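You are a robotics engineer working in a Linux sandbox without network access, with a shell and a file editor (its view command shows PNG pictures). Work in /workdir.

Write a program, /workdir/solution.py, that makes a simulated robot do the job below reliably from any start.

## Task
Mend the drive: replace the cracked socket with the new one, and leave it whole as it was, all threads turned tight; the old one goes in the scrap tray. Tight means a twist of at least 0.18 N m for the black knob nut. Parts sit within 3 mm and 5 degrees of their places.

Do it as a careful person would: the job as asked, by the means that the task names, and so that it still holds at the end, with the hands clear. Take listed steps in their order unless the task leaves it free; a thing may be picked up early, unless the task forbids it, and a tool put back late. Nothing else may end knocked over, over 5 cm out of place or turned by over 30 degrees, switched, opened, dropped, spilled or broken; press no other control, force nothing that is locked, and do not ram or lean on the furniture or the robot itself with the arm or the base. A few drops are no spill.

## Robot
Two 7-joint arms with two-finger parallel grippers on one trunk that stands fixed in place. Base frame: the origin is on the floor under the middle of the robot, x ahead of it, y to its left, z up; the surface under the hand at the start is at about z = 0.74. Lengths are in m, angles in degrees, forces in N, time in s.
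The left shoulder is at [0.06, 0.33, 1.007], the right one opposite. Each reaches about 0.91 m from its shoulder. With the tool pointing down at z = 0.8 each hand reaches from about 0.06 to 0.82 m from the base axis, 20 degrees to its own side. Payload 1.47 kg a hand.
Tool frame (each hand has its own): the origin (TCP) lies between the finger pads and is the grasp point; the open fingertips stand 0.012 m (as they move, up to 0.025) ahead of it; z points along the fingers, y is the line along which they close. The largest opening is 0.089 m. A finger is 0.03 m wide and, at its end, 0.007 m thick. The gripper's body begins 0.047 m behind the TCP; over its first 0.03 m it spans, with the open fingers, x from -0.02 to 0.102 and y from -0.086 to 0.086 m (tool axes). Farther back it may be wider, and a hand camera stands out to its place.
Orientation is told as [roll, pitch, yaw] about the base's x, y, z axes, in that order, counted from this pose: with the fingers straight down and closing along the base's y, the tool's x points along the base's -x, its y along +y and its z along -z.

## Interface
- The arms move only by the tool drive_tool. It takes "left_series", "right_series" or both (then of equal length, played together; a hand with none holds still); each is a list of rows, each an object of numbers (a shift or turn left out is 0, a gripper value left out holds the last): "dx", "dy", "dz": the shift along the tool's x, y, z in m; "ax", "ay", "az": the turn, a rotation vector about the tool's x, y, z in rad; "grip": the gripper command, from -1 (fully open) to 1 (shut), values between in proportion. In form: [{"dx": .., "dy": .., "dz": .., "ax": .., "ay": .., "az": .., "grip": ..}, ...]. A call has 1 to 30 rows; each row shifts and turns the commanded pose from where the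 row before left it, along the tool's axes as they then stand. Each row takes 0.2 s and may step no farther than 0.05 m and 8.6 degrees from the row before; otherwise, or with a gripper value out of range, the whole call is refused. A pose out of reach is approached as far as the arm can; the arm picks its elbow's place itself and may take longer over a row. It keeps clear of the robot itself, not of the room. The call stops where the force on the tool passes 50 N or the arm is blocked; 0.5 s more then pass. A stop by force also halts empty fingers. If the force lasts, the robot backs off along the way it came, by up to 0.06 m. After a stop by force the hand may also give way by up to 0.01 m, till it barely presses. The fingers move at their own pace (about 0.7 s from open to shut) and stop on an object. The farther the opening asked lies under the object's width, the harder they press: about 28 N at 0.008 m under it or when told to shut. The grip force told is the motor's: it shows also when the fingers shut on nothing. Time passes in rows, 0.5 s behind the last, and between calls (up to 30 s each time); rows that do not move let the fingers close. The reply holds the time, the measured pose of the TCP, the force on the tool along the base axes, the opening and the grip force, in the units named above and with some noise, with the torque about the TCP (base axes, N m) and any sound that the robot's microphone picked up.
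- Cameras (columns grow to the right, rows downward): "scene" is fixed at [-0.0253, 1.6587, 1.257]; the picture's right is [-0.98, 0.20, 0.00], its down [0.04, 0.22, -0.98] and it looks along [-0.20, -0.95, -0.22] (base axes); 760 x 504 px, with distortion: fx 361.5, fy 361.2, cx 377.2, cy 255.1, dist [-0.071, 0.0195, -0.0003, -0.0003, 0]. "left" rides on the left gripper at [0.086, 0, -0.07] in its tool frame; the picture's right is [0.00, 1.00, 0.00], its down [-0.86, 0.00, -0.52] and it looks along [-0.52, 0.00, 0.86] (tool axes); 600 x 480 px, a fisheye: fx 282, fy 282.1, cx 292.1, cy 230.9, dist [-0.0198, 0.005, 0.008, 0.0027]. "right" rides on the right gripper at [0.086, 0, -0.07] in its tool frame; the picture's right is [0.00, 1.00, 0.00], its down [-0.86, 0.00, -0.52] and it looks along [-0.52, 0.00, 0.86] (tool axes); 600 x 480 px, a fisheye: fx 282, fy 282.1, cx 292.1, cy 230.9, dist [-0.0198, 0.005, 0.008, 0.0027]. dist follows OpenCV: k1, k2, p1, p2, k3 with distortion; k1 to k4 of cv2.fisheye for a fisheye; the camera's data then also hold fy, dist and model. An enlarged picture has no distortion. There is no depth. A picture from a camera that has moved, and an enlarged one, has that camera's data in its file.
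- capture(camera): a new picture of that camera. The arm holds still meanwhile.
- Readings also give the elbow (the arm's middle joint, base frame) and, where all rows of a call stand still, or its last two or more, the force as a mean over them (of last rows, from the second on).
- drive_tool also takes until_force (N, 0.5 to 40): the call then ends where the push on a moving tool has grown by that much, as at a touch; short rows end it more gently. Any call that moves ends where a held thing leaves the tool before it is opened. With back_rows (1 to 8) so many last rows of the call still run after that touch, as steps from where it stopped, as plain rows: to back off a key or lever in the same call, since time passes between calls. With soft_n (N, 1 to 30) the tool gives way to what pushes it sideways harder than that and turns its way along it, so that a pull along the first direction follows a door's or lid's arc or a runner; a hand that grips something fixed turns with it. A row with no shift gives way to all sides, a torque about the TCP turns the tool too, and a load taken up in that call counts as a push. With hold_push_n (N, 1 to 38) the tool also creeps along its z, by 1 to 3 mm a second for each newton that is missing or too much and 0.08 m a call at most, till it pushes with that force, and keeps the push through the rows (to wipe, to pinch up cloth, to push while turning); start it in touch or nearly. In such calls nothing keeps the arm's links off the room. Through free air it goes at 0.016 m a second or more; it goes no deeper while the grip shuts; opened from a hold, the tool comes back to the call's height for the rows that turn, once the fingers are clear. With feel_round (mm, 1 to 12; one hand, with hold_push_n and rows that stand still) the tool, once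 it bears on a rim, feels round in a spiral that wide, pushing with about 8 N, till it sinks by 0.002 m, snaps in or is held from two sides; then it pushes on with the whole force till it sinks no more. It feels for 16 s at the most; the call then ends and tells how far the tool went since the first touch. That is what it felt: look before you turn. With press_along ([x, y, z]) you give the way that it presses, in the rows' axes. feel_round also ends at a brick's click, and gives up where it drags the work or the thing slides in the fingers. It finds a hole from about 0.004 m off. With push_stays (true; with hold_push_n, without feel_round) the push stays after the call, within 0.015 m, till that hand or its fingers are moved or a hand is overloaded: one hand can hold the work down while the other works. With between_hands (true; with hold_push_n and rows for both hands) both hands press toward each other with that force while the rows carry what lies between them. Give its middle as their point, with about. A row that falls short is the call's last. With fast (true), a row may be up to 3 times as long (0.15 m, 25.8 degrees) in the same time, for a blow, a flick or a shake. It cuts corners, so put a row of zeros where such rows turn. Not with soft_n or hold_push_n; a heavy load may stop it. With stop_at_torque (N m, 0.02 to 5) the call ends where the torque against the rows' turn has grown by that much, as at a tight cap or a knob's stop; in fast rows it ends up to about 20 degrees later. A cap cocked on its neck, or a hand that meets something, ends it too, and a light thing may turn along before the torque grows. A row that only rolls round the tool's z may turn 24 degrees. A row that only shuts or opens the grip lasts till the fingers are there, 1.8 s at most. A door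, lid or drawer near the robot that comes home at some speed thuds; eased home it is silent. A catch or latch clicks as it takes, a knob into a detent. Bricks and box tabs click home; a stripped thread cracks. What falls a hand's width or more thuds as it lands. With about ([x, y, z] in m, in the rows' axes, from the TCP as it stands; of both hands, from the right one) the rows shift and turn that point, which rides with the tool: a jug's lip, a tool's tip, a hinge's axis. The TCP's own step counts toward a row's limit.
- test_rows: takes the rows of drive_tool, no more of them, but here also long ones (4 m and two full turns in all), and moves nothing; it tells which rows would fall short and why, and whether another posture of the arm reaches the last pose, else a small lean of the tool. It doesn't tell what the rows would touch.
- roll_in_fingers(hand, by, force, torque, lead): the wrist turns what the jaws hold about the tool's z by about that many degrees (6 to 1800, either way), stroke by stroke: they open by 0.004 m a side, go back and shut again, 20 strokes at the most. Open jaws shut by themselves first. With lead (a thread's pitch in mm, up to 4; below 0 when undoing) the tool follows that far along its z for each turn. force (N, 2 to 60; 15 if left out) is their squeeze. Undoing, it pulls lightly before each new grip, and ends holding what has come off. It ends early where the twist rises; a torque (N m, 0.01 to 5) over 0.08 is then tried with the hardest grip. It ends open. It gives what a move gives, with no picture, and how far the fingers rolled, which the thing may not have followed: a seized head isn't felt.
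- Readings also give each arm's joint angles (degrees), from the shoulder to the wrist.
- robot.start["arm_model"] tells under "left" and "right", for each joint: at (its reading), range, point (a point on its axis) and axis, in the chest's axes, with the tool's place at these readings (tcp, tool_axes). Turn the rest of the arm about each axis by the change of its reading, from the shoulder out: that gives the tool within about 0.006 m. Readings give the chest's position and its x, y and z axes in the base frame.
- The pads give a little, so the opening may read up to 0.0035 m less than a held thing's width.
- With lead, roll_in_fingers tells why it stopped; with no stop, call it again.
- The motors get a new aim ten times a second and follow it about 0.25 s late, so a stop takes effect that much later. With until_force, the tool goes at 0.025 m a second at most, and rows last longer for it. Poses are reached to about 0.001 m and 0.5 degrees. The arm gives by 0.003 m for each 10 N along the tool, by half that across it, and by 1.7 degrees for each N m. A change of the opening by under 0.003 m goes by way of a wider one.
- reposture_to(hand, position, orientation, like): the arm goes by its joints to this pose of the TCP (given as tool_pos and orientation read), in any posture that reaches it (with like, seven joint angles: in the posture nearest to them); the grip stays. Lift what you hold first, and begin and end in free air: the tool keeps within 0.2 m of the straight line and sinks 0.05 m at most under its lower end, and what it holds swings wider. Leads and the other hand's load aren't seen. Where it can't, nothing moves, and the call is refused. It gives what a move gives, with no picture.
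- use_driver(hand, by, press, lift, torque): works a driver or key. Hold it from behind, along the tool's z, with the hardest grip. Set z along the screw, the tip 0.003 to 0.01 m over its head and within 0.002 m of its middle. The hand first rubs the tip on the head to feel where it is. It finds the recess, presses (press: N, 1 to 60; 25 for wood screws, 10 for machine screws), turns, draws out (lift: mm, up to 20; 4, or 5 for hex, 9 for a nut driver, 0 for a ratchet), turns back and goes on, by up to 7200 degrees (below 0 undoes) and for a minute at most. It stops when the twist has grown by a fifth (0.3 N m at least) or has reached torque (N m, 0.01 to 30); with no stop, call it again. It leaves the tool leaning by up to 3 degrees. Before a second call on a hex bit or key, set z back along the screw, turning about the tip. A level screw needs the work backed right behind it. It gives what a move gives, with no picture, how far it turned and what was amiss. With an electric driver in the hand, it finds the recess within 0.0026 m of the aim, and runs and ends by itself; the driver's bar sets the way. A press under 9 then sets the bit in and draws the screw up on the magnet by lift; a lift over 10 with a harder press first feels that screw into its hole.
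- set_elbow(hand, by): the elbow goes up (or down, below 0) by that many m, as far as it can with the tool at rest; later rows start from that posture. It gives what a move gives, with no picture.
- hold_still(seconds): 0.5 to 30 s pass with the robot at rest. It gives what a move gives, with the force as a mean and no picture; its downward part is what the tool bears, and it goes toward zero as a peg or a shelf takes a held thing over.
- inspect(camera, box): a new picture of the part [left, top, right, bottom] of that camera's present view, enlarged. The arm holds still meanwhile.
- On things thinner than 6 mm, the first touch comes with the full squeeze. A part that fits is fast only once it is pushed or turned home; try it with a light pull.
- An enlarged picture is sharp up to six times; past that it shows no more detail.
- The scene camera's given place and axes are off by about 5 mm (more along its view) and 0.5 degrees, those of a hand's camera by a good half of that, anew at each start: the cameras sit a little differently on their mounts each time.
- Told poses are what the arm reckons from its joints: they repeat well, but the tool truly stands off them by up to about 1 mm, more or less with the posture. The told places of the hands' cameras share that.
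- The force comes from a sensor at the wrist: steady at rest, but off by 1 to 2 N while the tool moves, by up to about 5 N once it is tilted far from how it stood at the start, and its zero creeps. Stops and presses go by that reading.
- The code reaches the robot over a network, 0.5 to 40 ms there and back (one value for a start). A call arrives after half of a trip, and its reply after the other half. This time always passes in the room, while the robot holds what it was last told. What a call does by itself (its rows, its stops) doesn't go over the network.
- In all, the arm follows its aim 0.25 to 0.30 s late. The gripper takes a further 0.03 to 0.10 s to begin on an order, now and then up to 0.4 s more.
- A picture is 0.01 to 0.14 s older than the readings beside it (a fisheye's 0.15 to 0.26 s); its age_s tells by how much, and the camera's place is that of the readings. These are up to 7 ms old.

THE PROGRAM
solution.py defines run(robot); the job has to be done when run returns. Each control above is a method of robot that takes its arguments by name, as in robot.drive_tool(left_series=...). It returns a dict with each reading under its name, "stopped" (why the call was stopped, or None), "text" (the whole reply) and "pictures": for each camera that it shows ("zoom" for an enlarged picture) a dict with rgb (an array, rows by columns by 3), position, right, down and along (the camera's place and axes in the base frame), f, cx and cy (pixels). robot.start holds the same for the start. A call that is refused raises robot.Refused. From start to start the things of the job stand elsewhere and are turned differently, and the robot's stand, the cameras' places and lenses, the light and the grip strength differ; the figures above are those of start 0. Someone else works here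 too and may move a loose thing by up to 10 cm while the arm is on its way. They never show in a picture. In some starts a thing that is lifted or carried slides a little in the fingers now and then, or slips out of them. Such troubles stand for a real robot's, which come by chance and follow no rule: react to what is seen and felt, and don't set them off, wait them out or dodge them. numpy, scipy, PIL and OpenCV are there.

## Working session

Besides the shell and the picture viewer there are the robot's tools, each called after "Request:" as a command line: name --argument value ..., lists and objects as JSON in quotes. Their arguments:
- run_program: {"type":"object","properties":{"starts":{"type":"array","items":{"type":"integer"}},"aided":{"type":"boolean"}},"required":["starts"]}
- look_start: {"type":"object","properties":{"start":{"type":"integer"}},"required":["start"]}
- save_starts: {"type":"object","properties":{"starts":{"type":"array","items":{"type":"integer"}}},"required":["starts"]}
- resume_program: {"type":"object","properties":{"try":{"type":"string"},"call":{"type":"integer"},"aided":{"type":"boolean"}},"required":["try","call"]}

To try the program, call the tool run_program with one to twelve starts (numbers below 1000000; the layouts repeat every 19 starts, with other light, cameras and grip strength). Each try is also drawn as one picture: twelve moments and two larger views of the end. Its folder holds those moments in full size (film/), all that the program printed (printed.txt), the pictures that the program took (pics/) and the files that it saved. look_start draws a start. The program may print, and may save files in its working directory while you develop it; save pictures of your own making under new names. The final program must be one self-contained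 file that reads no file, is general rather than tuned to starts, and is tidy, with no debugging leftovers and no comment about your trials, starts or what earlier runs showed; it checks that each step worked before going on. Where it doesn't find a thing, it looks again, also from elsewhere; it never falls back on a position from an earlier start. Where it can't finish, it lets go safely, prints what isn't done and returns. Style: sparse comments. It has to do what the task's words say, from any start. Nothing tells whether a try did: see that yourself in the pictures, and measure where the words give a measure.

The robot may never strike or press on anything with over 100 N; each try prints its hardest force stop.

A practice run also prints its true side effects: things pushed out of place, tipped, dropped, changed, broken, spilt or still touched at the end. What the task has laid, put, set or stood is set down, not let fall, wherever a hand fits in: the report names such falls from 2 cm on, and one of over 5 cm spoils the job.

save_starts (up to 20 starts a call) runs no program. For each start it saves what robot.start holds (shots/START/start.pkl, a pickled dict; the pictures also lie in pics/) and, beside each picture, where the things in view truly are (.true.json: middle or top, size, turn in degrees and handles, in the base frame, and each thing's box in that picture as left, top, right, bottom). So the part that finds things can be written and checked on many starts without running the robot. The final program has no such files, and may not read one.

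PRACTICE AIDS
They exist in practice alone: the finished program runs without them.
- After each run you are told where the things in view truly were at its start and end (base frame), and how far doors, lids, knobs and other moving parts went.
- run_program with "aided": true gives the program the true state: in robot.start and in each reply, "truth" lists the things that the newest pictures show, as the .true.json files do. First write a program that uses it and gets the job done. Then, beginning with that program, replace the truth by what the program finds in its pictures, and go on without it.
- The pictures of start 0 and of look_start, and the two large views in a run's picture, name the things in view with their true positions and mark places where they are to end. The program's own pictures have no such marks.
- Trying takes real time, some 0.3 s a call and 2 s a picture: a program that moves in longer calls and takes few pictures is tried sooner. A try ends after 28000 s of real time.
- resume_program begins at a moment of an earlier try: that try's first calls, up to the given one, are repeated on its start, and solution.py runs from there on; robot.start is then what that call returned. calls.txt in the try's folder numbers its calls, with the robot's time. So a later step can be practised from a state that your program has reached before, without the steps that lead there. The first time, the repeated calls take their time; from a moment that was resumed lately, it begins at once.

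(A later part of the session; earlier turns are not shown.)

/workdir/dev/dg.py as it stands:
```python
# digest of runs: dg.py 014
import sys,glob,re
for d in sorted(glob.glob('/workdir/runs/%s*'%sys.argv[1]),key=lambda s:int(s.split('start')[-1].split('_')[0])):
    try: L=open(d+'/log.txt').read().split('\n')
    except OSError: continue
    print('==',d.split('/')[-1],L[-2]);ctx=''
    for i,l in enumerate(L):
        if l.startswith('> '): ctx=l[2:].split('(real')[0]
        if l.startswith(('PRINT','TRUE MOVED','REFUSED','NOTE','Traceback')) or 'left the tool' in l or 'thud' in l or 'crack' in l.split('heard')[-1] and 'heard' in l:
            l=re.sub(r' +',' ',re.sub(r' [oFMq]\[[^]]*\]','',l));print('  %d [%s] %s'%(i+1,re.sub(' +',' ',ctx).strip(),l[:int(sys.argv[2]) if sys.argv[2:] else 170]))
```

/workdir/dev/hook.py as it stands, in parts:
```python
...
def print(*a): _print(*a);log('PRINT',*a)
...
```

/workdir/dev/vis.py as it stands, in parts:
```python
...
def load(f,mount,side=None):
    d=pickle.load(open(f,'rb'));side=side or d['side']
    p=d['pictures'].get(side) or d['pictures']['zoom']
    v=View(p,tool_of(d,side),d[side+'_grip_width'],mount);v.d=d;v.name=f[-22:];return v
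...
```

```bash
cd /workdir && cat src/d_view.py; cat dev/hook.py dev/x_drop.py dev/build.sh dev/lg.sh
```

```text
# ---------------------------------------------------------------- pictures

def tip_reach(width):
    """How far the fingertips stand ahead of the TCP at an opening."""
    return np.sqrt(0.055 ** 2 - ((width - 0.017) / 2) ** 2) - 0.0298


@lru_cache(None)
def hand_shape(opening_mm, with_camera=False):
    half, tip = opening_mm / 2, tip_reach(opening_mm * MM) / MM
    solids = [box(-20, 20, -50, 50, -77, -47, drawn=False), box(-38, 38, -52, 52, -260, -66, drawn=False)]
    if with_camera:
        solids.append(box(20, 108, -35, 35, -120, -47, drawn=False))
    for side in (1, -1):
        def ring(inner, outer, z, x=15.5):
            return level(rectangle(-x, x, side * inner, side * outer), z)
        solids += [Solid(ring(half, half + 7.5, tip), ring(half, half + 7.5, tip - 16), drawn=False),
                   Solid(ring(half, half + 12, tip - 15), ring(half, half + 12, tip - 33), drawn=False),
                   Solid(ring(half, half + 22, tip - 30, 19), ring(half, half + 26, tip - 45, 19), drawn=False),
                   Solid(ring(half, half + 26, tip - 45, 19), ring(12, 52 + half * 0.75, -62, 20), drawn=False)]
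    return Shape(solids)


def sample(image, pixels):
    pixels = np.asarray(pixels, np.float32)
    count = pixels.size // 2
    padded = np.zeros((count // 1024 * 1024 + 1024, 2), np.float32)
    padded[:count] = pixels.reshape(-1, 2)
    values = cv2.remap(image, padded.reshape(-1, 1024, 2), None, cv2.INTER_LINEAR, borderMode=cv2.BORDER_REPLICATE)
    return values.reshape(-1, *image.shape[2:])[:count].reshape(*pixels.shape[:-1], *image.shape[2:])


def grain_of(tone):
    """Where edges run and which way, as a vector at twice their angle."""
    dx, dy = (cv2.Sobel(tone, cv2.CV_32F, 1 - k, k) / 8 for k in (0, 1))
    xx, yy, xy = (dx * dx).sum(2), (dy * dy).sum(2), (dx * dy).sum(2)
    return np.dstack([yy - xx, -2 * xy]) / (xx + yy + 60)[..., None]


def agreement(grain, x, y):
    """How well edges that run along (x, y) fit the grain."""
    return grain[..., 0] * (x * x - y * y) + grain[..., 1] * 2 * x * y


def across(along):
    return np.stack([-along[..., 1], along[..., 0]], -1)


class View:
    """One picture from a hand camera, with the tool's pose and opening at that moment."""

    def __init__(self, picture, tool, width, mount):
        self.picture, self.tool, self.mount = picture, tool, mount
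        self.hand = hand_shape(round(width / MM))
        axes = np.array([picture["right"], picture["down"], picture["along"]]).T
        self.told = inv(tool) @ pose(picture["position"], Rotation.from_matrix(axes).as_matrix())
        self.rgb = np.asarray(picture["rgb"], np.float32)
        self.tone = cv2.GaussianBlur(np.sqrt(self.rgb + 6) * 16, (0, 0), 0.8)

    @property
    def camera(self):
        return self.tool @ nudged(self.told, self.mount)

    def pixels(self, seen):
        """Pixels of points given in the camera's own axes."""
        p = self.picture
        if p.get("model") == "fisheye":
            off = np.hypot(seen[..., 0], seen[..., 1]) + 1e-12
            angle = np.arctan2(off, seen[..., 2])
            bent = angle * np.polyval([*p["dist"][::-1], 1], np.minimum(angle, 1.4) ** 2)
            plane = seen[..., :2] * (bent / off)[..., None]
        else:
            plane = seen[..., :2] / np.maximum(seen[..., 2:], 1e-4)
        return plane * [p["f"], p.get("fy", p["f"])] + [p["cx"], p["cy"]]

    def project(self, points):
        return self.pixels(apply(inv(self.camera), points))

    def scale(self, points):
        """Pixels to the millimetre at these points."""
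        return self.picture["f"] * MM / np.linalg.norm(points - self.camera[:3, 3], axis=-1).mean()

    def covers(self, pixels, margin=3):
        p, (height, width) = self.picture, self.rgb.shape[:2]
        inside = ((pixels >= margin) & (pixels < np.array([width, height]) - margin - 1)).all(-1)
        if p.get("model") == "fisheye":
            inside &= np.linalg.norm(pixels - [p["cx"], p["cy"]], axis=-1) < 1.04 * p["f"]
        return inside

    def shows(self, points, bodies=()):
        """Which of the points are in the picture, with neither the hand nor one of the bodies in the way."""
        index, eye = np.flatnonzero(self.covers(self.project(points))), self.camera[:3, 3]
        for shape, T in [(self.hand, self.tool)] + [(body.shape, body.world(self.tool)) for body in bodies]:
            local, local_eye = apply(inv(T), points[index]), apply(inv(T), eye)
            index = index[np.all([solid.entry(local_eye, local) >= 1 for solid in shape.solids], axis=0)]
        return np.isin(np.arange(len(points)), index)

    def outline(self, body, bodies):
        """The body's visible edge samples, in its own frame: points and tangents."""
        T, shape = body.world(self.tool), body.shape
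        index = shape.facing(apply(inv(T), self.camera[:3, 3]))
        index = index[self.shows(apply(T, shape.points[index]), bodies)]
        return shape.points[index], shape.tangents[index]

    def strokes(self, points, tangents):
        """Pixels of edge samples, their directions there, and their weights: foreshortened edges count less."""
        pixels = self.project(points)
        along = self.project(points + tangents * 0.1 * MM) - pixels
        return pixels, unit(along), np.minimum(1, np.linalg.norm(along, axis=-1) * 10 / self.scale(points))

    def edges_near(self, pixels, along, reach):
        """For each pixel, the offsets across its direction of the strongest edges there (inf for none)."""
        steps = np.arange(-reach - 2, reach + 2.01, 0.5)
        line = pixels[:, None] + across(along)[:, None] * steps[:, None]
        strips = [sample(self.tone, line + along[:, None] * shift) for shift in (-2, 0, 2)]
        slope = sum(strip[:, 2:] - strip[:, :-2] for strip in strips) / 3
        strength = np.linalg.norm(slope, axis=2)
        sideways = np.linalg.norm(strips[2] - strips[0], axis=2)[:, 1:-1] / 4
        before, here, after = strength[:, :-2], strength[:, 1:-1], strength[:, 2:]
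        peak = (here > before) & (here >= after) & (here > 3.0) & (sideways[:, 1:-1] < 0.4 * here)
        peak &= here > 0.3 * cv2.dilate(here, np.ones((1, 13)))
        offsets = steps[2:-2] + 0.25 * (before - after) / np.minimum(before - 2 * here + after, -1e-6)
        best = np.argsort(np.where(peak, -here, 0), axis=1)[:, :4]
        return np.where(np.take_along_axis(peak, best, 1), np.take_along_axis(offsets, best, 1), np.inf)

    @cached_property
    def grain(self):
        return grain_of(self.tone)

    @cached_property
    def tints(self):
        """How much each pixel looks like each kind of thing, judged against the green bench."""
        red, green, blue = np.log(cv2.GaussianBlur(self.rgb, (0, 0), 1.0) + 4).transpose(2, 0, 1)
        hues = np.dstack([green - (red + blue) / 2, red - blue, (red + green + blue) / 3])
        plain = hues[(np.abs(hues[..., 1]) < 0.4) & (hues[..., 2] > 3.8)]
        bench = np.median(plain[plain[:, 0] > np.percentile(plain[:, 0], 93) - 0.07], 0)
        greener, warmer, brighter = (hues - bench).transpose(2, 0, 1).astype(np.float32)
        off = np.hypot(np.maximum(-greener / 0.09, greener / 0.2), warmer / 0.3)
        other = np.maximum(ramp(off, 0.75, 1.15), ramp(brighter, -1.0, -1.4))
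        reddish = ramp(greener, -0.22, -0.32) * ramp(warmer, 0.2, 0.4)
        orange = ramp(warmer, 0.6, 0.9) * ramp(greener, -0.4, -0.3)
        black = ramp(brighter, -0.8, -1.4) * ramp(np.abs(warmer), 0.4, 0.25)
        return {"other": other, "red": reddish, "orange": orange, "black": black,
                "dull": other * (1 - np.maximum(reddish, orange)),
                "grey": np.maximum(black, other * ramp(warmer, -0.22, -0.12) * ramp(warmer, 0.3, 0.15)),
                "blue": ramp(warmer, -0.45, -0.65),
                "brown": ramp(warmer, 0.1, 0.3) * ramp(warmer, 1.3, 1.1) * (1 - reddish),
                "cream": np.maximum(other * ramp(warmer, -0.03, 0.05), ramp(warmer, 0.1, 0.2)) * ramp(warmer, 1.0, 0.7)}


class Body:
    """A shape at a pose T, in the base frame or, while it is held, in the tool frame."""

    def __init__(self, name, shape, T, tints, fold=1):
        self.name, self.shape, self.T, self.tints, self.fold = name, shape, T, tints.split(), fold
        self.held, self.lost, self.match = False, False, 0.0

    def world(self, tool):
        return tool @ self.T if self.held else self.T

    def corners(self, grown=1.0):
        return apply(self.T, self.shape.middle + grown * (self.shape.corners - self.shape.middle))

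    def twins(self):
        """The turns after which the body looks the same."""
        return [flat(0, 0, 0, 360 * k / self.fold) for k in range(self.fold)]

    def rests(self):
        """The different ways in which the body can lie, as rotations; upright comes first."""
        downs = [-UP]
        for down in self.shape.footings:
            if all(angle_between(apply(twin, down), other) > 24 for twin in self.twins() for other in downs):
                downs.append(down)
        return [laying(down) for down in downs]


def fit(views, doubts, others=(), reaches=(4.0, 2.0, 1.0), calibrate=False):
    """Move bodies, and if asked the camera's mount, until their edges lie on those in the pictures.

    doubts tells for each body how far it may be off. Each reach is the search distance of one round,
    in millimetres. Afterwards a body's match tells what share of its visible edges was found.
    """
    free, mount = list(doubts), views[0].mount
    bodies = free + [body for body in others if body not in doubts]
    stiffness = np.concatenate([*doubts.values(), spread(4, 0.5) * (1 if calibrate else 1e-4)]) ** -2.0
    priors, first_mount = [body.T for body in free], mount.copy()
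    for reach in reaches:
        groups = []
        for view, (k, body) in product(views, enumerate(free)):
            points, tangents = view.outline(body, bodies)
            if len(points) >= 5:
                T = body.world(view.tool)
                pixels, along, weights = view.strokes(apply(T, points), tangents @ T[:3, :3].T)
                scale, normals = view.scale(apply(T, points)), across(along)
                span = max(2.0, reach * scale)
                found = view.edges_near(pixels, along, np.ceil(span)) + (pixels * normals).sum(1)[:, None]
                groups.append((view, k, points, normals, weights, found, span, scale))
        for width in (1.6, 1.1, 0.8, 0.65, 0.55, 0.55):
            errors = np.concatenate([*map(twist_between, priors, [body.T for body in free]), mount - first_mount])
            H, g = np.diag(stiffness), -errors * stiffness
            tally = np.zeros((len(free), 2))
            for view, k, points, normals, weights, found, span, scale in groups:
                body, camera, axes = free[k], view.camera, view.tool[:3, :3]
                T = body.world(view.tool)
                world = apply(T, points)
                seen = apply(inv(camera), world)
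                pixels = view.pixels(seen)
                misses = np.clip(found - (pixels * normals).sum(1)[:, None], -1e3, 1e3)
                miss = misses[np.arange(len(misses)), np.abs(misses).argmin(1)]
                tally[k] += weights @ (np.abs(miss) < max(1.0, 0.45 * scale)), weights.sum()
                trust = weights * np.maximum(0, 1 - (miss / max(1.5, width * span)) ** 2) ** 2 / max(3, 2 * scale) ** 2
                slope = np.stack([((view.pixels(seen + step) - pixels) * normals).sum(1) / 1e-6
                                  for step in np.eye(3) * 1e-6], 1) @ camera[:3, :3].T
                J = np.zeros((len(miss), len(stiffness)))
                J[:, 6 * k:6 * k + 6] = np.hstack([part @ axes if body.held else part
                                                   for part in (slope, np.cross(world - T[:3, 3], slope))])
                J[:, -6:] = -np.hstack([slope @ axes, np.cross(world - camera[:3, 3], slope) @ axes])
                H += J.T @ (J * trust[:, None])
                g += J.T @ (miss * trust)
            step = np.linalg.solve(H, g)
            for k, body in enumerate(free):
                body.T = nudged(body.T, step[6 * k:6 * k + 6])
                body.match = tally[k, 0] / max(tally[k, 1], 25)
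            if calibrate:
                mount += step[-6:]




# ---- dev hooks
import pickle,traceback,sys
np.set_printoptions(precision=2,suppress=True,linewidth=220)
LOG=open('log.txt','w');T0=time.time();CALLS=[0];NV=[0]
def log(*a): sys.modules['builtins'].print(*a,file=LOG,flush=True)
_print=print
def print(*a): _print(*a);log('PRINT',*a)
def pstr(T): return '%s y%.1f t%.1f'%(T[:3,3]*1000,yaw_of(T),tilt_of(T))
def hstr(T): return '%s r%s'%(T[:3,3]*1000,Rotation.from_matrix(T[:3,:3]@DOWN).as_euler('xyz',degrees=True).round(1))
TRUTH=[None]
def tstr(name):
    key={'drive':'frame'}.get(name,name).split()[0].replace('first','knob').replace('second','knob')
    T=TRUTH[0] or [];T=T if isinstance(T,list) else T.get('things',[])
    return ' '.join('{%s y%s t%s z%s}'%(t['centre'],t.get('yaw'),t.get('tilt'),t.get('foot_top_z')) for t in T if key in t['name'] and 'centre' in t)
SEEN={};ACTIVE=['none']
def watch():
    T=TRUTH[0] or [];T=T if isinstance(T,list) else T.get('things',[])
    for t in T:
        if 'centre' in t and 'nut' not in t['name']:
            n=t['name'];v=np.r_[np.array(t['centre'])*1e3,t.get('yaw',0),t.get('tilt',0)]
            if n in SEEN and np.abs(v-SEEN[n])[:3].max()>4 and ACTIVE[0].split()[0] not in n: log('TRUE MOVED',n,SEEN[n],v)
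            SEEN[n]=v
class Spy:
    def __init__(s,r): s.r=r;s.start=r.start;s.Refused=r.Refused
    def __getattr__(s,n):
        def f(**k):
            CALLS[0]+=1
            try: o=getattr(s.r,n)(**k)
            except s.Refused as e: log('REFUSED',n,e,k);raise
            if 'truth' in o: TRUTH[0]=o['truth'];watch()
            if n in('capture','inspect'): return o
            sd=k.get('hand') or ('left' if 'left_series' in k else 'right');g=lambda x:np.array(o.get(sd+'_'+x,[]))
            ex=[l for l in o['text'].split('\n') if l and not l.startswith(('left_','right_','chest','t:','stopped','left joints','right joints'))]
            log('   c%d %s %s t%.0f n%d %s p%s o%s F%s M%s w%.1f q%s %s %s'%(CALLS[0],n[:5],sd[0],o['t'],len(k.get(sd+'_series',[])),{a:b for a,b in k.items() if not a.endswith('series') and a not in('about','press_along') and n=='drive_tool'} or '',(g('tool_pos')*1e3).round(1),g('orientation'),g('mean force') if len(g('mean force')) else g('wrist_force'),g('moment'),g('grip_width')*1e3,g('joint angles').round().astype(int),(o['stopped'] or '').replace('the force on the tool changed by as much as was asked','TOUCH').replace('the torque grew by the amount asked','TWIST').split('; the commanded')[0],' '.join(ex)[:200]))
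            return o
        return f
def nm(b): return b.name
_fit=fit;QUIET=[0]
def fit(views,doubts,others=(),*a,**k):
    b4=[b.T for b in doubts];_fit(views,doubts,others,*a,**k)
    if QUIET[0]: return
    log('  fit',[getattr(v,'n',0) for v in views],*['%s m%.2f %s d%s |'%(nm(b),b.match,hstr(b.T) if b.held else pstr(b.T),twist_between(T,b.T)*[1e3,1e3,1e3,57.3,57.3,57.3]) for b,T in zip(doubts,b4)],'mount %s'%(views[0].mount*[1e3,1e3,1e3,57.3,57.3,57.3]) if k.get('calibrate') else '')
    if TRUTH[0]: log('     true',*[tstr(nm(b)) for b in doubts])
    v=views[-1];bodies=list(doubts)+[b for b in others if b not in doubts]
    im=(255*(v.rgb/255)**0.7).astype('u1')
    for b,c in zip(doubts,[(255,0,0),(255,255,0),(0,255,255)]):
        for u in v.project(apply(b.world(v.tool),v.outline(b,bodies)[0])): cv2.circle(im,(int(u[0]*16),int(u[1]*16)),12,c,-1,cv2.LINE_AA,4)
    cv2.imwrite('v%03d.jpg'%getattr(v,'n',0),im[::-1,::-1,::-1])
_find=find
def find(views,body,*a,**k):
    QUIET[0]+=1;t=time.time()
    try: r=_find(views,body,*a,**k)
    finally: QUIET[0]-=1
    log('  find',[getattr(v,'n',0) for v in views],nm(body),r,'m%.2f'%body.match,pstr(body.T),'%.1fs'%(time.time()-t));return r
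_settle=Search.settle;_sinit=Search.__init__
def sinit(self,*a):
    t=time.process_time();_sinit(self,*a);log('  search',[v.n for v in self.views],*['s%.2f %s;'%(s,pstr(T)) for s,T in self.ranked[:2]],'%.0fs'%(time.process_time()-t))
def ssettle(self):
    QUIET[0]+=1;r=_settle(self);QUIET[0]-=1;log('  settle',r,'m%.2f'%self.body.match,pstr(self.body.T));return r
Search.settle=ssettle;Search.__init__=sinit
_look=Arm.look
def look(self,*a,**k):
    v=_look(self,*a,**k);NV[0]+=1;v.n=NV[0]
    p=dict(v.picture);p['rgb']=cv2.imencode('.jpg',np.asarray(p['rgb'])[...,::-1],[1,97])[1].tobytes()
    pickle.dump(dict(p=p,tool=v.tool,width=self.width,mount=self.mount.copy(),truth=TRUTH[0]),open('v%03d.pk'%v.n,'wb'));return v
Arm.look=look
def traced(n):
    f=getattr(Job,n)
    def g(self,*a,**k):
        if n=='pick': ACTIVE[0]=a[1].name
        if n=='locate':
            pickle.dump(dict(name=a[0].name,T=a[0].T,drive=self.drive.T,tray=self.tray.T,parts=[(p.name,p.T,p.fixed,p.lost,p.offset) for p in self.parts]),open('loc%03d.pk'%(NV[0]+1),'wb'))
            r=f(self,*a,**k);log('NOTE located',r,a[0].name,pstr(a[0].T),'m%.2f'%a[0].match,tstr(a[0].name),'loc%03d'%NV[0]);return r
        log('>',n,*[nm(x) if isinstance(x,Body) else x.side if isinstance(x,Arm) else 'lean %.0f w%.0f'%(lean_of(a[1].T@x.tool),x.width*1e3) if isinstance(x,Hold) else '' for x in a],'(real %.0f)'%(time.time()-T0))
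        return f(self,*a,**k)
    setattr(Job,n,g)
for n in 'carry pick park scrap install recover hunt locate unscrew start_thread screw_down push_home'.split():
    if hasattr(Job,n): traced(n)
_run=run
def run(robot):
    try: _run(Spy(robot))
    except Exception: log(traceback.format_exc());_print(traceback.format_exc()[-1500:])
    log('END real %.0f'%(time.time()-T0))
_convey=Job.convey;DROPS={};RNG=[]
def convey(self,arm,target):
    if not RNG: RNG.append(np.random.default_rng(int(abs(self.arms[0].wide.rgb.sum()))%100000))
    rng=RNG[0];part=arm.load;n=DROPS.get(part.name,0)
    if n or rng.random()>PDROP.get(part.name.split()[0],.25): return _convey(self,arm,target)
    DROPS[part.name]=1
    def move(*w,pace):
        rows=rows_through(arm.pose,w,pace);k=int(rng.integers(len(rows)//3,len(rows)))
        rows=rows[:k+2];rows[k].update(grip_row(arm.hold.width+.009));arm.load=None
        arm.drive(rows+[STILL]*2);arm.grip(0);arm.load=part;arm.leave(lost=True)
        log('NOTE forced drop',part.name,'row',k,'from z%.0f'%(1e3*(part.corners()[:,2].min()-BENCH)),'D',(1e3*apply(inv(self.drive.T),part.T[:3,3])).round())
        raise Trouble('it slipped out of the fingers')
    arm.move=move
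    try: _convey(self,arm,target)
    finally: del arm.move
Job.convey=convey
PDROP={'motor':.1}
cd /workdir; cat src/[a-z]_*.py > /tmp/clean.py; if [ "$1" = clean ]; then cp /tmp/clean.py solution.py; else cat /tmp/clean.py dev/hook.py $1 > solution.py; fi; python3 -c "import ast;ast.parse(open('solution.py').read())"; wc -l solution.py
# usage: lg.sh run from to width (compact log)
sed -n "${2:-1},${3:-9999}p" /workdir/runs/$1/log.txt | sed -E "s/\[ +/[/g; s/ +/ /g; s/ \]/]/g; s/ q\[[^]]*\]//; s/([0-9]{3}\.[0-9])[0-9]/\1/g; s/'until_force': /uf/; s/'stop_at_torque': /st/; s/drive l //; s/stopped in row ([0-9]+) \([a-z]+ hand\):/row \1/; s/ z\[[^]]*\]//g; s/; the commanded.*//" | sed -E "${NOM:+s/ M\[[^]]*\]//}" | cut -c1-${4:-260}
```

```bash
cd /workdir && python3 dev/dg.py 019 190 | head -90; cat dev/t14.py; cat dev/t11.py
```

```text
== 019_start120 END real 2031
  406 [pick left new socket lean 0 w67] PRINT new socket: the fingers met something on the way to it
  427 [recover] NOTE located True new socket [466.59 176.34 741.64] y46.0 t0.9 m0.84 {[0.467, 0.176, 0.752] y46.0 t0 z[0.74, 0.764]} loc050
  450 [install left new socket] PRINT new socket: it has slid in the fingers
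  516 [install left keeper] NOTE forced drop keeper row 10 from z139 D [ 49. 0. 139.]
  517 [install left keeper] PRINT keeper: it slipped out of the fingers
  542 [recover] NOTE located True keeper [813.89 -71.37 741.49] y-146.7 t4.0 m0.81 {[0.813, -0.072, 0.75] y-147.0 t180 z[0.74, 0.76]} loc073
  543 [recover] PRINT keeper: no hand can get at it
  564 [recover] NOTE located True keeper [813.08 -71.67 741.14] y-146.7 t1.1 m0.98 {[0.813, -0.072, 0.75] y-147.0 t180 z[0.74, 0.76]} loc079
  565 [recover] PRINT keeper: no hand can get at it
  586 [recover] NOTE located True keeper [813.83 -71.4 741.28] y-146.5 t3.0 m0.87 {[0.813, -0.072, 0.75] y-147.0 t180 z[0.74, 0.76]} loc085
  587 [recover] PRINT keeper: no hand can get at it
  608 [recover] NOTE located True keeper [813.88 -71.52 741.41] y-146.7 t3.3 m0.83 {[0.813, -0.072, 0.75] y-147.0 t180 z[0.74, 0.76]} loc091
  609 [recover] PRINT keeper: no hand can get at it
  630 [recover] NOTE located True keeper [813.52 -71.47 741.12] y-146.8 t2.4 m0.94 {[0.813, -0.072, 0.75] y-147.0 t180 z[0.74, 0.76]} loc097
  631 [recover] PRINT keeper: no hand can get at it
  652 [recover] NOTE located True keeper [813.59 -71.47 741.43] y-146.6 t2.6 m0.93 {[0.813, -0.072, 0.75] y-147.0 t180 z[0.74, 0.76]} loc103
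  653 [recover] PRINT keeper: no hand can get at it
  674 [recover] NOTE located True keeper [814.51 -71.48 740.85] y-147.0 t4.8 m0.76 {[0.813, -0.072, 0.75] y-147.0 t180 z[0.74, 0.76]} loc109
  675 [recover] PRINT keeper: no hand can get at it
  696 [recover] NOTE located True keeper [814.13 -71.56 742.68] y-146.7 t4.8 m0.70 {[0.813, -0.072, 0.75] y-147.0 t180 z[0.74, 0.76]} loc115
  697 [recover] PRINT keeper: no hand can get at it
  718 [recover] NOTE located True keeper [813.97 -71.38 740.94] y-146.6 t3.5 m0.81 {[0.813, -0.072, 0.75] y-147.0 t180 z[0.74, 0.76]} loc121
  719 [recover] PRINT keeper: no hand can get at it
  740 [recover] NOTE located True keeper [814.31 -71.4 740.42] y-146.6 t3.5 m0.82 {[0.813, -0.072, 0.75] y-147.0 t180 z[0.74, 0.76]} loc127
  741 [recover] PRINT keeper: no hand can get at it
  762 [recover] NOTE located True keeper [812.96 -71.91 741.28] y-146.7 t1.1 m0.96 {[0.813, -0.072, 0.75] y-147.0 t180 z[0.74, 0.76]} loc133
  763 [recover] PRINT keeper: no hand can get at it
  784 [recover] NOTE located True keeper [813.54 -71.46 741.11] y-146.5 t1.5 m0.95 {[0.813, -0.072, 0.75] y-147.0 t180 z[0.74, 0.76]} loc139
  785 [recover] PRINT keeper: no hand can get at it
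  806 [recover] NOTE located True keeper [814.2 -71.35 741.16] y-146.5 t3.9 m0.78 {[0.813, -0.072, 0.75] y-147.0 t180 z[0.74, 0.76]} loc145
  807 [recover] PRINT keeper: no hand can get at it
  808 [recover] PRINT Stopped: the keeper could not be moved. Not done: fit the keeper; fit the motor; fit the spring pack; fit the guard; fit the second knob nut; fit the first knob nut.
== 019_start121 END real 2167
  100 [park left] NOTE forced drop first knob nut row 9 from z41 D [-181. -45. 41.]
  101 [park left] PRINT first knob nut: it slipped out of the fingers
  124 [recover] NOTE located True first knob nut [732.66 247.83 760.91] y-60.8 t178.4 m0.67 {[0.733, 0.248, 0.75] y94.0 t180 z[0.74, 0.76]} {[0.484, 0.123, 0.873] y-152.0 t0 z[0.863, 0.883]} loc013
  200 [park left] NOTE forced drop second knob nut row 8 from z80 D [113. 93. 80.]
  201 [park left] PRINT second knob nut: it slipped out of the fingers
  224 [recover] NOTE located True second knob nut [516.9 50.89 741.75] y-23.9 t0.8 m0.87 {[0.733, 0.248, 0.75] y94.0 t180 z[0.74, 0.76]} {[0.517, 0.051, 0.75] y152.0 t0 z[0.74, 0.76]} loc022
  357 [scrap right cracked socket] NOTE forced drop cracked socket row 8 from z31 D [ 68. 188. 31.]
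  358 [scrap right cracked socket] PRINT cracked socket: it slipped out of the fingers
  384 [recover] NOTE located True cracked socket [575.22 0.95 752.76] y106.6 t90.8 m0.88 {[0.564, -0.002, 0.751] y106.0 t90 z[0.74, 0.762]} loc055
  461 [install left keeper]  c381 drive l t648 n9 p[569.6 113.3 902.9] w30.8 heard: thud
  463 [install left keeper] NOTE forced drop keeper row 5 from z131 D [ 34. 50. 131.]
  464 [install left keeper] PRINT keeper: it slipped out of the fingers
  487 [recover] NOTE located True keeper [598.32 80.74 741.61] y-132.5 t0.5 m0.98 {[0.598, 0.081, 0.75] y-132.0 t0 z[0.74, 0.76]} loc075
  572 [install left spring pack] NOTE forced drop spring pack row 3 from z75 D [ 8. -141. 75.]
  573 [install left spring pack] PRINT spring pack: it slipped out of the fingers
  596 [recover] NOTE located True spring pack [470.96 366.96 741.67] y-133.6 t0.9 m0.85 {[0.471, 0.367, 0.747] y-134.0 t90 z[0.74, 0.754]} loc097
  773 [park left] PRINT first knob nut: the left hand fell short of its aim
  802 [park left] NOTE located True first knob nut [701.03 350.25 745.76] y15.1 t39.1 m0.83 {[0.695, 0.352, 0.752] y-163.0 t39 z[0.732, 0.772]} {[0.484, 0.124, 0.873] y-123.0 t0 z[0.863, 0.883]} loc130
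  889 [screw_down first knob nut] PRINT The drive is mended.
== 019_start122 END real 1299
  426 [pick left spring pack lean 0 w12] PRINT spring pack: the spring pack is not where it was
  448 [recover] NOTE located True spring pack [476.43 166.13 741.8 ] y-42.6 t1.1 m0.76 {[0.476, 0.168, 0.747] y-42.0 t0 z[0.74, 0.754]} loc065
  465 [install left spring pack]  c346 drive l t591 n11 p[608.1 186.6 914.5] w20.9 heard: thud
  467 [install left spring pack] NOTE forced drop spring pack row 8 from z147 D [ 27. -48. 146.]
  468 [install left spring pack] PRINT spring pack: it slipped out of the fingers
  491 [recover] NOTE located True spring pack [519.13 166.68 741.82] y-44.2 t0.7 m0.78 {[0.519, 0.168, 0.747] y137.0 t180 z[0.74, 0.754]} loc074
  567 [install left second knob nut]  c422 drive l t707 n9 p[711.5 237.8 939.8] w38.0 heard: thud
  569 [install left second knob nut] NOTE forced drop second knob nut row 5 from z165 D [ 72. 58. 166.]
  570 [install left second knob nut] PRINT second knob nut: it slipped out of the fingers
  593 [recover] NOTE located True second knob nut [810.12 189.47 761.49] y141.2 t177.8 m0.73 {[0.535, 0.431, 0.75] y-99.0 t0 z[0.74, 0.76]} {[0.809, 0.191, 0.75] y-71.0 t180 z[0.74, 0.76]} loc095
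  638 [park left] PRINT second knob nut: something is in the way where it is to be put down
  649 [park left] PRINT second knob nut: the left hand fell short of its aim
  652 [recover] PRINT second knob nut: the left hand fell short of its aim
  655 [recover] PRINT second knob nut: the left hand fell short of its aim
  658 [recover] PRINT second knob nut: the left hand fell short of its aim
  661 [recover] PRINT second knob nut: the left hand fell short of its aim
  664 [recover] PRINT second knob nut: the left hand fell short of its aim
  667 [recover] PRINT second knob nut: the left hand fell short of its aim
  670 [recover] PRINT second knob nut: the left hand fell short of its aim
  673 [recover] PRINT second knob nut: the left hand fell short of its aim
  676 [recover] PRINT second knob nut: the left hand fell short of its aim
  679 [recover] PRINT second knob nut: the left hand fell short of its aim
  680 [recover] PRINT Stopped: the second knob nut could not be moved. Not done: fit the second knob nut; fit the first knob nut.
  683 [recover] PRINT Clearing the hands: the left hand fell short of its aim
  686 [recover] PRINT Clearing the hands: the left hand fell short of its aim
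  689 [recover] PRINT Clearing the hands: the left hand fell short of its aim
  692 [recover] PRINT Clearing the hands: the left hand fell short of its aim
== 019_start123 END real 1967
  278 [park left] NOTE forced drop keeper row 2 from z130 D [ 44. 61. 130.]
  279 [park left] PRINT keeper: it slipped out of the fingers
  302 [recover] NOTE located True keeper [787.85 256.96 742.61] y-172.6 t2.3 m0.90 {[0.787, 0.257, 0.75] y7.0 t180 z[0.74, 0.76]} loc038
  347 [install left new socket] NOTE forced drop new socket row 9 from z94 D [187. 32. 94.]
  348 [install left new socket] PRINT new socket: it slipped out of the fingers
  371 [recover] NOTE located True new socket [559.72 24.39 768.12] y-151.4 t3.3 m0.82 {[0.56, 0.025, 0.778] y-151.0 t4 z[0.765, 0.792]} loc052
  419 [park left]  c336 drive l t576 n13 p[723.6 402.7 813.3] w0.0 stopped in row 9 (left hand): the held thing left the tool 
  420 [park left] PRINT keeper: it slipped out of the fingers
__name__='x';exec(open('/workdir/dev/t7.py').read());exec(open('/workdir/dev/t11.py').read().split('def scene',1)[1].join(['def scene','']))
for s in sys.argv[1:]:
    run='017_start'+s
    for f in sorted(glob.glob(f'/workdir/runs/{run}/drop*.pk')):
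        d=pickle.load(open(f,'rb'));g=f"/tmp/found{s}_{d['first']}.pk"
        if not os.path.exists(g): continue
        V,L=shot(int(s)%19);R.start=V[0].d;J=Job(R);J.bench=benchmap(run,d);J.drive.T=d['drive'];J.tray.T=d['tray'];J.tray.lost=False
        for p,(n,T,fixed,lost,off) in zip(J.parts,d['parts']): p.T,p.fixed,p.lost,p.offset=T,fixed,lost,off
        part=[p for p in J.parts if p.name==d['name']][0];J.set_fixed(part,False);part.T=pickle.load(open(g,'rb'))[0];part.lost=False
        out=[];t=time.time();t0=tilt_of(part.T);D=apply(inv(J.drive.T)@part.T,part.shape.middle)*1e3
        try: go(J,part,J.tray_places if part is J.old else J.seat_places,out)
        except Trouble as e: out.append(str(e))
        if len(out)>1 or 'FAIL' in out[0] or 1: print(s,d['first'],D.round(),'t%.0f'%t0,*out,'%.0fs'%(time.time()-t),sep=' | ',flush=True)
exec(open('/workdir/dev/vis.py').read())
exec(open('/workdir/src/g_parts.py').read())
def scene(run,d,known):
    parts=drive_parts();frame=frame_shape()
    for p,(n,T,fixed,lost,off) in zip(parts,d['parts']):
        p.T,p.fixed,p.lost,p.offset=T,fixed,lost,off
        if n in known and n!=d['name']: p.T,p.lost=known[n],False
    drive=Body('drive',joined([(frame,np.eye(4))]+[(p.shape,p.seat@p.offset) for p in parts if p.fixed]),d['drive'],'dull')
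    for p in parts:
        if p.name in known and p.name!=d['name'] and 'nut' not in p.name:
            tr=pickle.load(open(f"/workdir/runs/{run}/v{d['first']+4:03d}.pk",'rb'))['truth'];tr=tr if isinstance(tr,list) else tr['things']
            for t in tr:
                if p.name.split()[0] in t['name'] and 'centre' in t: p.T=shifted(p.T,t['centre']-apply(p.T,p.shape.middle))
    part=[p for p in parts if p.name==d['name']][0]
    return part,drive,[drive,Body('tray',tray_shape(),d['tray'],'red',2)]+[p for p in parts if not p.fixed and not p.lost and p is not part]
def benchmap(run,d):
    f=f'/tmp/bench_{run}.pk'
    if not os.path.exists(f):
        part,drive,others=scene(run,d,{});drive.shape=whole()
        pickle.dump(BenchMap([pk(run,n,pk(run,5).mount) for n in (1,2,3,4)],others),open(f,'wb'))
    return pickle.load(open(f,'rb'))
def err(part,T,t): return 1e3*np.linalg.norm(apply(T,part.shape.middle)-t['centre']),0 if 'spring' in part.name else tilt_of(T)-t['tilt']
if __name__=='__main__':
  ims=[]
  for s in sys.argv[1:]:
    run='017_start'+s;known={};bench=None
    for f in sorted(glob.glob(f'/workdir/runs/{run}/drop*.pk')):
        d=pickle.load(open(f,'rb'));bench=bench or benchmap(run,d);t=d['truth']
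        if t['centre'][2]<.73: continue
        part,drive,others=scene(run,d,known);t0=time.time()
        V=[pk(run,d['first']+k) for k in range(6)]
        c=apply(d['T'],part.shape.middle);c[2]=BENCH+.03
        S=Search(V[:3],part,others,bench,c,.22);R=S.ranked;t1=time.time()
        e=[err(part,T,t) for _,T in R]
        c=S.spots()[0] if e[0][0]<max(20,800*part.shape.radius) else np.array(t['centre'])+[.004,-.003,.003]
        S=Search(V[3:],part,others,bench,c,max(.02,.5*part.shape.radius));R2=S.ranked;part.T=R2[0][1]
        ok=S.settle();e2=err(part,part.T,t)
        if e2[0]<10: known[part.name]=part.T;pickle.dump(known,open(f'/tmp/known{s}.pk','wb'))
        pickle.dump((part.T,known),open(f"/tmp/found{s}_{d['first']}.pk",'wb'))
        print(s,d['first'],'%-15s'%part.name,'foot%4.0f tilt%4d'%(1e3*(t['foot_top_z'][0]-BENCH),t['tilt']),'| wide s%.2f e%5.1f %4.0f (best %.0f) %s| zoom s%.2f m%.2f e%5.1f %4.0f %s| %.0fs %.0fs'%(R[0][0],*e[0],min(x[0] for x in e),'  ' if e[0][0]<20 else 'XX',R2[0][0],part.match,*e2,'  ' if ok and e2[0]<4 and abs(e2[1])<6 else 'XX',t1-t0,time.time()-t1),flush=True)
```

```bash
cd /workdir && sed -n 600,680p runs/019_start122/log.txt | sed -E "s/\[ +/[/g; s/ +/ /g; s/ \]/]/g; s/ M\[[^]]*\]//; s/([0-9]{3}\.[0-9])[0-9]/\1/g" | grep -v "^ true" | cut -c1-260
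```

```text
 c453 drive l t762 n15 {'until_force': 5.0} p[805.3 197. 770.4] o[0.3 -20.9 -54.8] F[0.5 -0.2 -0.1] w38.0 q[1 64 10 56 9 47 124] 
 fit [97] second knob nut m0.90 [809.9 189.8 761.4] y85.3 t179.7 d[-0.24 -0.06 0.04 -0.01 -0.07 0.09] | 
 c455 drive l t764 n2 p[804.5 196.7 771.7] o[0.2 -21.4 -54.2] F[0.7 -0.5 0.1] w38.0 q[1 64 10 57 10 46 124] 
 c456 drive l t764 n1 p[804.5 196.7 771.8] o[0.2 -21.4 -54.2] F[0.79 -0.38 0.3] w29.3 q[1 64 10 57 10 46 124] 
 c457 drive l t766 n5 {'until_force': 15} p[804.9 196.7 786.8] o[0.2 -21.4 -54.2] F[0.8 -0.5 -0.1] w29.3 q[1 62 10 57 10 47 125] 
 fit [98] second knob nut m0.92 [-4.23 0.33 12.71] r[-171.3 19.8 24.2] d[0.13 -0.03 -0.14 -0.04 -0.13 -0.05] | 
> park left (real 1240)
 c459 drive l t774 n30 p[690.9 399.8 893.2] o[0.2 68.2 -174.4] F[1. -1.9 0.8] w29.3 q[34 48 -52 128 -16 -56 42] 
 fit [99] second knob nut m0.93 [-4.66 0.66 11.98] r[-171.6 19.6 24.6] d[-0.43 0.33 -0.74 -0.16 -0.37 0.5] | 
 c461 drive l t781 n29 {'until_force': 5.0} p[691. 398.3 767.4] o[1.1 68.8 -173.] F[1.2 -2.1 1.] w29.3 q[28 70 -42 118 -1 -65 43] 
 c462 drive l t782 n3 {'until_force': 3} p[690.6 399.4 764.3] o[1.1 68.8 -173.] F[1.1 -2.2 1.] w29.3 q[28 70 -42 118 -1 -65 43] 
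 c463 drive l t783 n1 p[690.7 399.5 764.4] o[2.4 68.9 -171.8] F[1.01 -2.19 1.06] w38.3 q[28 70 -42 118 -1 -66 43] 
 c464 drive l t785 n6 p[625.8 392.8 790.2] o[1.1 68.8 -173.] F[1. -2.1 0.9] w38.3 q[33 64 -44 134 -1 -73 42] 
 fit [100] second knob nut m0.85 [699.7 399.3 755.1] y26.0 t89.8 d[-0.35 -0.35 -0.48 -1.35 -0.29 -0.99] | 
> pick left second knob nut lean 9 w29 (real 1258)
 c466 drive l t787 n6 p[626.7 392.8 979.8] o[1.1 68.7 -173.] F[1.1 -2.3 1.1] w38.3 q[52 26 -68 144 -21 -50 34] 
 c467 repos l t791 n0 p[688.4 399.5 979.6] o[1.1 -9.1 -175.5] F[-0.1 0.5 -0.1] w38.3 q[-5 48 -3 43 3 98 -3] 
 c468 drive l t792 n6 p[724.5 402.7 844.6] o[1.4 -9. -175.5] F[0.1 0.5 -0.2] w38.3 q[-6 61 -2 43 3 86 -3] 
 c469 drive l t793 n1 p[724.7 402.5 844.6] o[1.4 -8.9 -175.5] F[-0.01 0.42 -0.08] w38.3 q[-6 60 -2 43 3 85 -3] 
 fit [101] second knob nut m0.94 [700.0 399.9 755.6] y24.8 t89.7 d[0.25 0.58 0.54 -0.79 -0.14 -0.4] | 
 c471 drive l t797 n15 {'until_force': 5.0} p[717.4 402.1 775.4] o[1.9 -8.8 -176.1] F[0.2 0.4 0.1] w38.3 q[-7 61 1 54 1 74 -3] 
 fit [102] second knob nut m0.88 [700.0 400.0 755.8] y24.7 t89.7 d[0.01 0.14 0.14 -0.03 -0.02 -0.04] | 
 c473 drive l t798 n1 p[717.3 402.1 775.3] o[1.9 -8.9 -176.1] F[0.05 0.44 -0.02] w28.7 q[-7 61 1 54 1 74 -3] 
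 c474 drive l t800 n5 {'until_force': 15} p[717.4 402.2 790.7] o[1.9 -8.9 -176.1] F[0.2 0.5 -0.2] w28.7 q[-7 60 1 54 1 76 -3] 
 fit [103] second knob nut m0.60 [-14.49 0.16 21.77] r[-66.7 65.9 111.7] d[-0.36 0.02 -0.32 -0.09 0.12 0.27] | 
> park left (real 1271)
 c476 drive l t807 n22 p[504.4 108.4 794.] o[1.9 77.8 154.2] F[1.7 -3.2 0.] w28.7 q[-21 74 42 143 -17 -90 -48] 
 fit [104] second knob nut m0.64 [-14.48 0.18 21.75] r[-66.6 66. 112.] d[0.02 0.02 -0.02 -0.09 -0.02 0.27] | 
 c478 drive l t809 n7 {'until_force': 5.0} p[504.6 108.4 777.2] o[0.2 78. 152.6] F[1.9 -3.5 0.5] w28.7 q[-19 77 40 141 -19 -90 -48] stopped in row 7 (left hand): TOUCH 
PRINT second knob nut: something is in the way where it is to be put down
> recover (real 1281)
 c479 drive l t810 n5 {'until_force': 15} p[504.5 108.7 792.5] o[0.2 78. 152.6] F[1.6 -3. -0.1] w28.7 q[-20 74 41 143 -17 -90 -48] 
> park left (real 1282)
 c480 drive l t813 n6 p[459.3 18.4 793.1] o[1.7 78.2 154.1] F[1.6 -3. 0.1] w28.7 q[-19 102 62 138 -17 -95 -80] 
 fit [105] second knob nut m0.71 [-14.54 0.07 21.73] r[-66.6 66.2 112.2] d[-0.07 -0.11 -0.02 -0.16 -0.06 0.26] | 
 c482 drive l t815 n7 {'until_force': 5.0} p[458.3 18.4 770.8] o[3.4 77.8 155.7] F[1.7 -3.1 0.3] w28.7 q[-19 105 59 136 -20 -94 -79] 
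 c483 drive l t817 n5 {'until_force': 3} p[458.9 18.8 764.9] o[1.5 78.2 154.4] F[1.7 -3. 0.1] w28.7 q[-18 105 58 135 -21 -94 -78] 
 c484 drive l t818 n1 p[458.9 18.8 764.9] o[1.5 78.1 154.4] F[1.62 -2.9 0.36] w38.0 q[-18 105 58 135 -21 -94 -78] 
 c485 drive l t820 n7 p[414.1 42.8 775.4] o[3. 78.3 155.6] F[1.8 -3.1 0.] w38.0 q[-30 118 58 145 -30 -95 -95] left hand out of reach, approached as far as the arm can: row 5 (row 5: joint 2, 6 at its end (1 is at the shoulder); short by 0.007 m and 0.0 degrees
PRINT second knob nut: the left hand fell short of its aim
> recover (real 1291)
 c486 drive l t821 n4 p[407.1 48. 777.1] o[3.2 78.3 155.1] F[1.8 -3.1 0.2] w38.0 q[-31 118 56 147 -31 -95 -95] left hand out of reach, approached as far as the arm can: row 2 (row 2: joint 2, 6 at its end (1 is at the shoulder); short by 0.011 m and 1.0 degree
PRINT second knob nut: the left hand fell short of its aim
> recover (real 1292)
 c487 drive l t822 n4 p[400.4 54.5 778.6] o[3.2 78.3 154.7] F[1.6 -3.3 0.3] w38.0 q[-33 118 55 149 -32 -95 -96] left hand out of reach, approached as far as the arm can: row 2 (row 2: joint 2, 6 at its end (1 is at the shoulder); short by 0.011 m and 1.0 degre
PRINT second knob nut: the left hand fell short of its aim
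> recover (real 1292)
 c488 drive l t823 n4 p[392.8 60. 779.7] o[5. 78.7 155.9] F[1.9 -3.3 0.2] w38.0 q[-34 118 53 151 -34 -95 -96] left hand out of reach, approached as far as the arm can: row 2 (row 2: joint 2, 6 at its end (1 is at the shoulder); short by 0.011 m and 0.0 degrees
PRINT second knob nut: the left hand fell short of its aim
> recover (real 1293)
 c489 drive l t823 n3 p[386.6 64.3 781.6] o[4.9 78.6 155.3] F[1.9 -3. 0.4] w38.0 q[-36 118 52 152 -35 -95 -97] left hand out of reach, approached as far as the arm can: row 1 (row 1: joint 2, 6 at its end (1 is at the shoulder); short by 0.007 m and 0.0 degree
PRINT second knob nut: the left hand fell short of its aim
> recover (real 1293)
 c490 drive l t824 n4 p[379.6 70.3 782.8] o[4.9 78.7 155.3] F[1.9 -3.1 0.] w38.0 q[-37 118 50 154 -36 -95 -98] left hand out of reach, approached as far as the arm can: row 2 (row 2: joint 2, 6 at its end (1 is at the shoulder); short by 0.011 m and 0.0 degree
PRINT second knob nut: the left hand fell short of its aim
> recover (real 1294)
 c491 drive l t825 n3 p[368.5 79.3 785.5] o[5.1 78.6 154.7] F[1.9 -3. 0.1] w38.0 q[-39 118 47 157 -38 -95 -99] left hand out of reach, approached as far as the arm can: row 2 (row 2: joint 2, 6 at its end (1 is at the shoulder); short by 0.016 m and 1.0 degree
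PRINT second knob nut: the left hand fell short of its aim
> recover (real 1294)
 c492 drive l t826 n3 p[360.2 85.3 787.1] o[7. 79. 156.1] F[1.8 -3.1 0.1] w38.0 q[-41 118 45 158 -40 -94 -100] left hand out of reach, approached as far as the arm can: row 1 (row 1: the arm would meet the robot's body; short by 0.004 m and 0.0 degrees)
PRINT second knob nut: the left hand fell short of its aim
> recover (real 1295)
 c493 drive l t827 n4 p[360.3 85.2 787.] o[7. 79. 156.1] F[1.8 -3.3 0.1] w38.0 q[-41 118 45 158 -40 -94 -100] left hand out of reach, approached as far as the arm can: row 1 (row 1: the arm would meet the robot's body; short by 0.01 m and 0.0 degrees)
PRINT second knob nut: the left hand fell short of its aim
> recover (real 1295)
 c494 drive l t828 n4 p[360.3 85.2 787.] o[6.9 79. 156.1] F[1.6 -3.2 0.1] w38.0 q[-41 118 45 158 -40 -94 -100] left hand out of reach, approached as far as the arm can: row 1 (row 1: the arm would meet the robot's body; short by 0.01 m and 0.0 degrees)
PRINT second knob nut: the left hand fell short of its aim
> recover (real 1296)
 c495 drive l t828 n4 p[360.3 85.2 787.] o[7. 79. 156.1] F[1.6 -3.1 -0.1] w38.0 q[-41 118 45 158 -40 -94 -100] left hand out of reach, approached as far as the arm can: row 1 (row 1: the arm would meet the robot's body; short by 0.01 m and 0.0 degrees)
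PRINT second knob nut: the left hand fell short of its aim
PRINT Stopped: the second knob nut could not be moved. Not done: fit the second knob nut; fit the first knob nut.
```

```bash
cd /workdir && ls dev shots | head -80; ls runs/019_start122 runs/019_start122/film | grep -v "^v[0-9]"; cat dev/t7.py; python3 - <<'E'
import pickle,numpy as np
np.set_printoptions(precision=3,suppress=True,linewidth=200)
import glob
d=pickle.load(open(sorted(glob.glob('/workdir/shots/*/start.pkl'))[0],'rb'))
for k,v in d['arm_model']['left'].items(): print(k,np.array(v))
E
```

```text
dev:
build.sh
c1.py
dg.py
e1.py
e2.py
e3.py
e4.py
e5.py
e6.py
e7.py
ed.py
hook.py
kin.py
lg.sh
lib0.py
model.py
mont.py
pk.py
pv.py
r1.py
r2.py
r3.py
seek.py
sheet.py
t1.py
t10.py
t11.py
t11.sh
t12.py
t13.py
t14.py
t2.py
t3.py
t4.py
t5.py
t6.py
t7.py
t8.py
t9.py
tri.py
vis.py
x_data.py
x_drop.py
x_nut.py
x_nut2.py

shots:
0
1
10
11
12
13
14
15
16
17
18
2
3
4
5
6
7
8
9
runs/019_start122:
calls.txt
film
film.png
loc060.pk
loc069.pk
loc090.pk
log.txt
pics
printed.txt
solution.py

runs/019_start122/film:
00_0s.png
01_50s.png
02_74s.png
03_110s.png
04_143s.png
05_203s.png
06_257s.png
07_357s.png
08_445s.png
09_617s.png
10_720s.png
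11_831s.png
exec(open('/workdir/dev/vis.py').read())
for f in ['f_arm','g_parts','h_scene','i_job']: exec(compile(open(f'/workdir/src/{f}.py').read(),f,'exec'))
class R:
    Refused=KeyError
def setup(i):
    V,L=shot(i);R.start=V[0].d;J=Job(R)
    V=[a.wide for a in J.arms];J.drive.T=L['drive frame'];J.main=J.arms[0]
    J.new.T=L['new socket'];J.new.lost=False;find(V,J.tray,[J.drive],np.array([.55,0,0]),.5,.25);J.tray.lost=False
    J.bench=BenchMap(V,J.bodies());return J
def fake(arm,T):
    arm.readings.update({arm.side+'_tool_pos':T[:3,3],arm.side+'_orientation':Rotation.from_matrix(T[:3,:3]@DOWN).as_euler('xyz',degrees=True)})
def go(J,p,places,out):
    if p.fixed: J.set_fixed(p,False)
    for k in range(5):
        if not places and J.on_bench(p): return
        arm,h=(places and J.plan(p,places)) or J.plan(p) or (None,None)
        if arm is None: out.append(p.name+' FAIL');return
        T=p.T@h.tool;fake(arm,T);arm.take(p,h)
        P=J.best_place(arm,p,h,places) if places else None;direct=P is not None
        if not direct: P=J.parking_place(arm,places)
        out.append('%s:%s w%.0f l%.0f>%.0f r%.0f>%.0f%s'%(p.name[:3],arm.side[0],h.width*1e3,lean_of(T),lean_of(P@h.tool),arm.roll(T),arm.roll(P@h.tool),' t%.0f z%.0f'%(tilt_of(P),1e3*(apply(P,p.shape.corners)[:,2].min()-BENCH)) if tilt_of(P)>1 else ''))
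        fake(arm,P@h.tool);arm.leave()
        if direct and places==J.seat_places: J.set_fixed(p,True)
        if not direct and tilt_of(P)>1:
            d=min([-UP,*p.shape.footings[:]],key=lambda d:angle_between(d,-P[2,:3])-20*(abs(d[2])<.1 or d[2]<-.99));p.T=flat(*P[:2,3],BENCH,yaw_of(P@inv(pose(rotation=laying(d)))))@p.shape.resting(laying(d))
        if direct: return
    out.append('LOOP')
if __name__=='__main__':
  for i in map(int,sys.argv[1:]):
    J=setup(i);t=time.time();out=[]
    try:
        for p in J.covers: go(J,p,None,out)
        go(J,J.old,J.tray_places,out)
        for p in [J.new]+J.covers[::-1]: go(J,p,J.seat_places,out)
    except Trouble as e: out.append(str(e))
    print(i,*[o for o in out if ' l0>0' not in o or ':r' in o or o[:3] in('new','cra')],len(out),'%.0fs'%(time.time()-t),sep=' | ',flush=True)
at [  84.86  -37.53  -46.99  116.85  -26.54   90.69 -135.88]
range [[-175.  175.]
 [-116.  118.]
 [-175.  175.]
 [  -3.  181.]
 [-175.  175.]
 [ -95.  178.]
 [-175.  175.]]
point [[0.06  0.33  0.   ]
 [0.06  0.33  0.   ]
 [0.044 0.508 0.232]
 [0.085 0.483 0.254]
 [0.354 0.27  0.328]
 [0.354 0.27  0.328]
 [0.409 0.217 0.231]]
axis [[ 0.     0.    -1.   ]
 [ 0.996  0.09   0.   ]
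 [ 0.055 -0.607 -0.793]
 [ 0.627  0.639 -0.445]
 [-0.718  0.696 -0.013]
 [ 0.696  0.718  0.002]
 [-0.001 -0.001  1.   ]]
slides [False False False False False False False]
tcp [0.409 0.217 0.081]
tool_axes [[-1.     0.    -0.001]
 [ 0.     1.     0.001]
 [ 0.001  0.001 -1.   ]]
```

```bash
cd /workdir && cat dev/kin.py; python3 - <<'E'
from PIL import Image
a=Image.open('/workdir/runs/019_start122/film/11_831s.png');print(a.size)
b=Image.open('/workdir/runs/019_start122/film/10_720s.png')
m=Image.new('RGB',(a.width*2,a.height));m.paste(b,(0,0));m.paste(a,(a.width,0));m.save('/tmp/m.png')
E
```

```text
import numpy as np, pickle
from scipy.spatial.transform import Rotation as Rot
class Kin:
    def __init__(s,m,chest=(0,0,1.007)):
        s.at=np.radians(m['at']);s.P=np.array(m['point'])+chest;s.A=np.array(m['axis']);s.A/=np.linalg.norm(s.A,axis=1)[:,None]
        s.tcp=np.array(m['tcp'])+chest;s.R=np.array(m['tool_axes']).T;s.lim=np.radians(m['range'])
    def fk(s,q):
        R=np.eye(3);t=np.zeros(3);P=[];A=[]
        for i in range(7):
            P.append(R@s.P[i]+t);A.append(R@s.A[i])
            Q=Rot.from_rotvec(s.A[i]*(q[i]-s.at[i])).as_matrix()
            t=t+R@(s.P[i]-Q@s.P[i]);R=R@Q
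        return R@s.tcp+t,R@s.R,np.array(P),np.array(A)
(640, 400)
```

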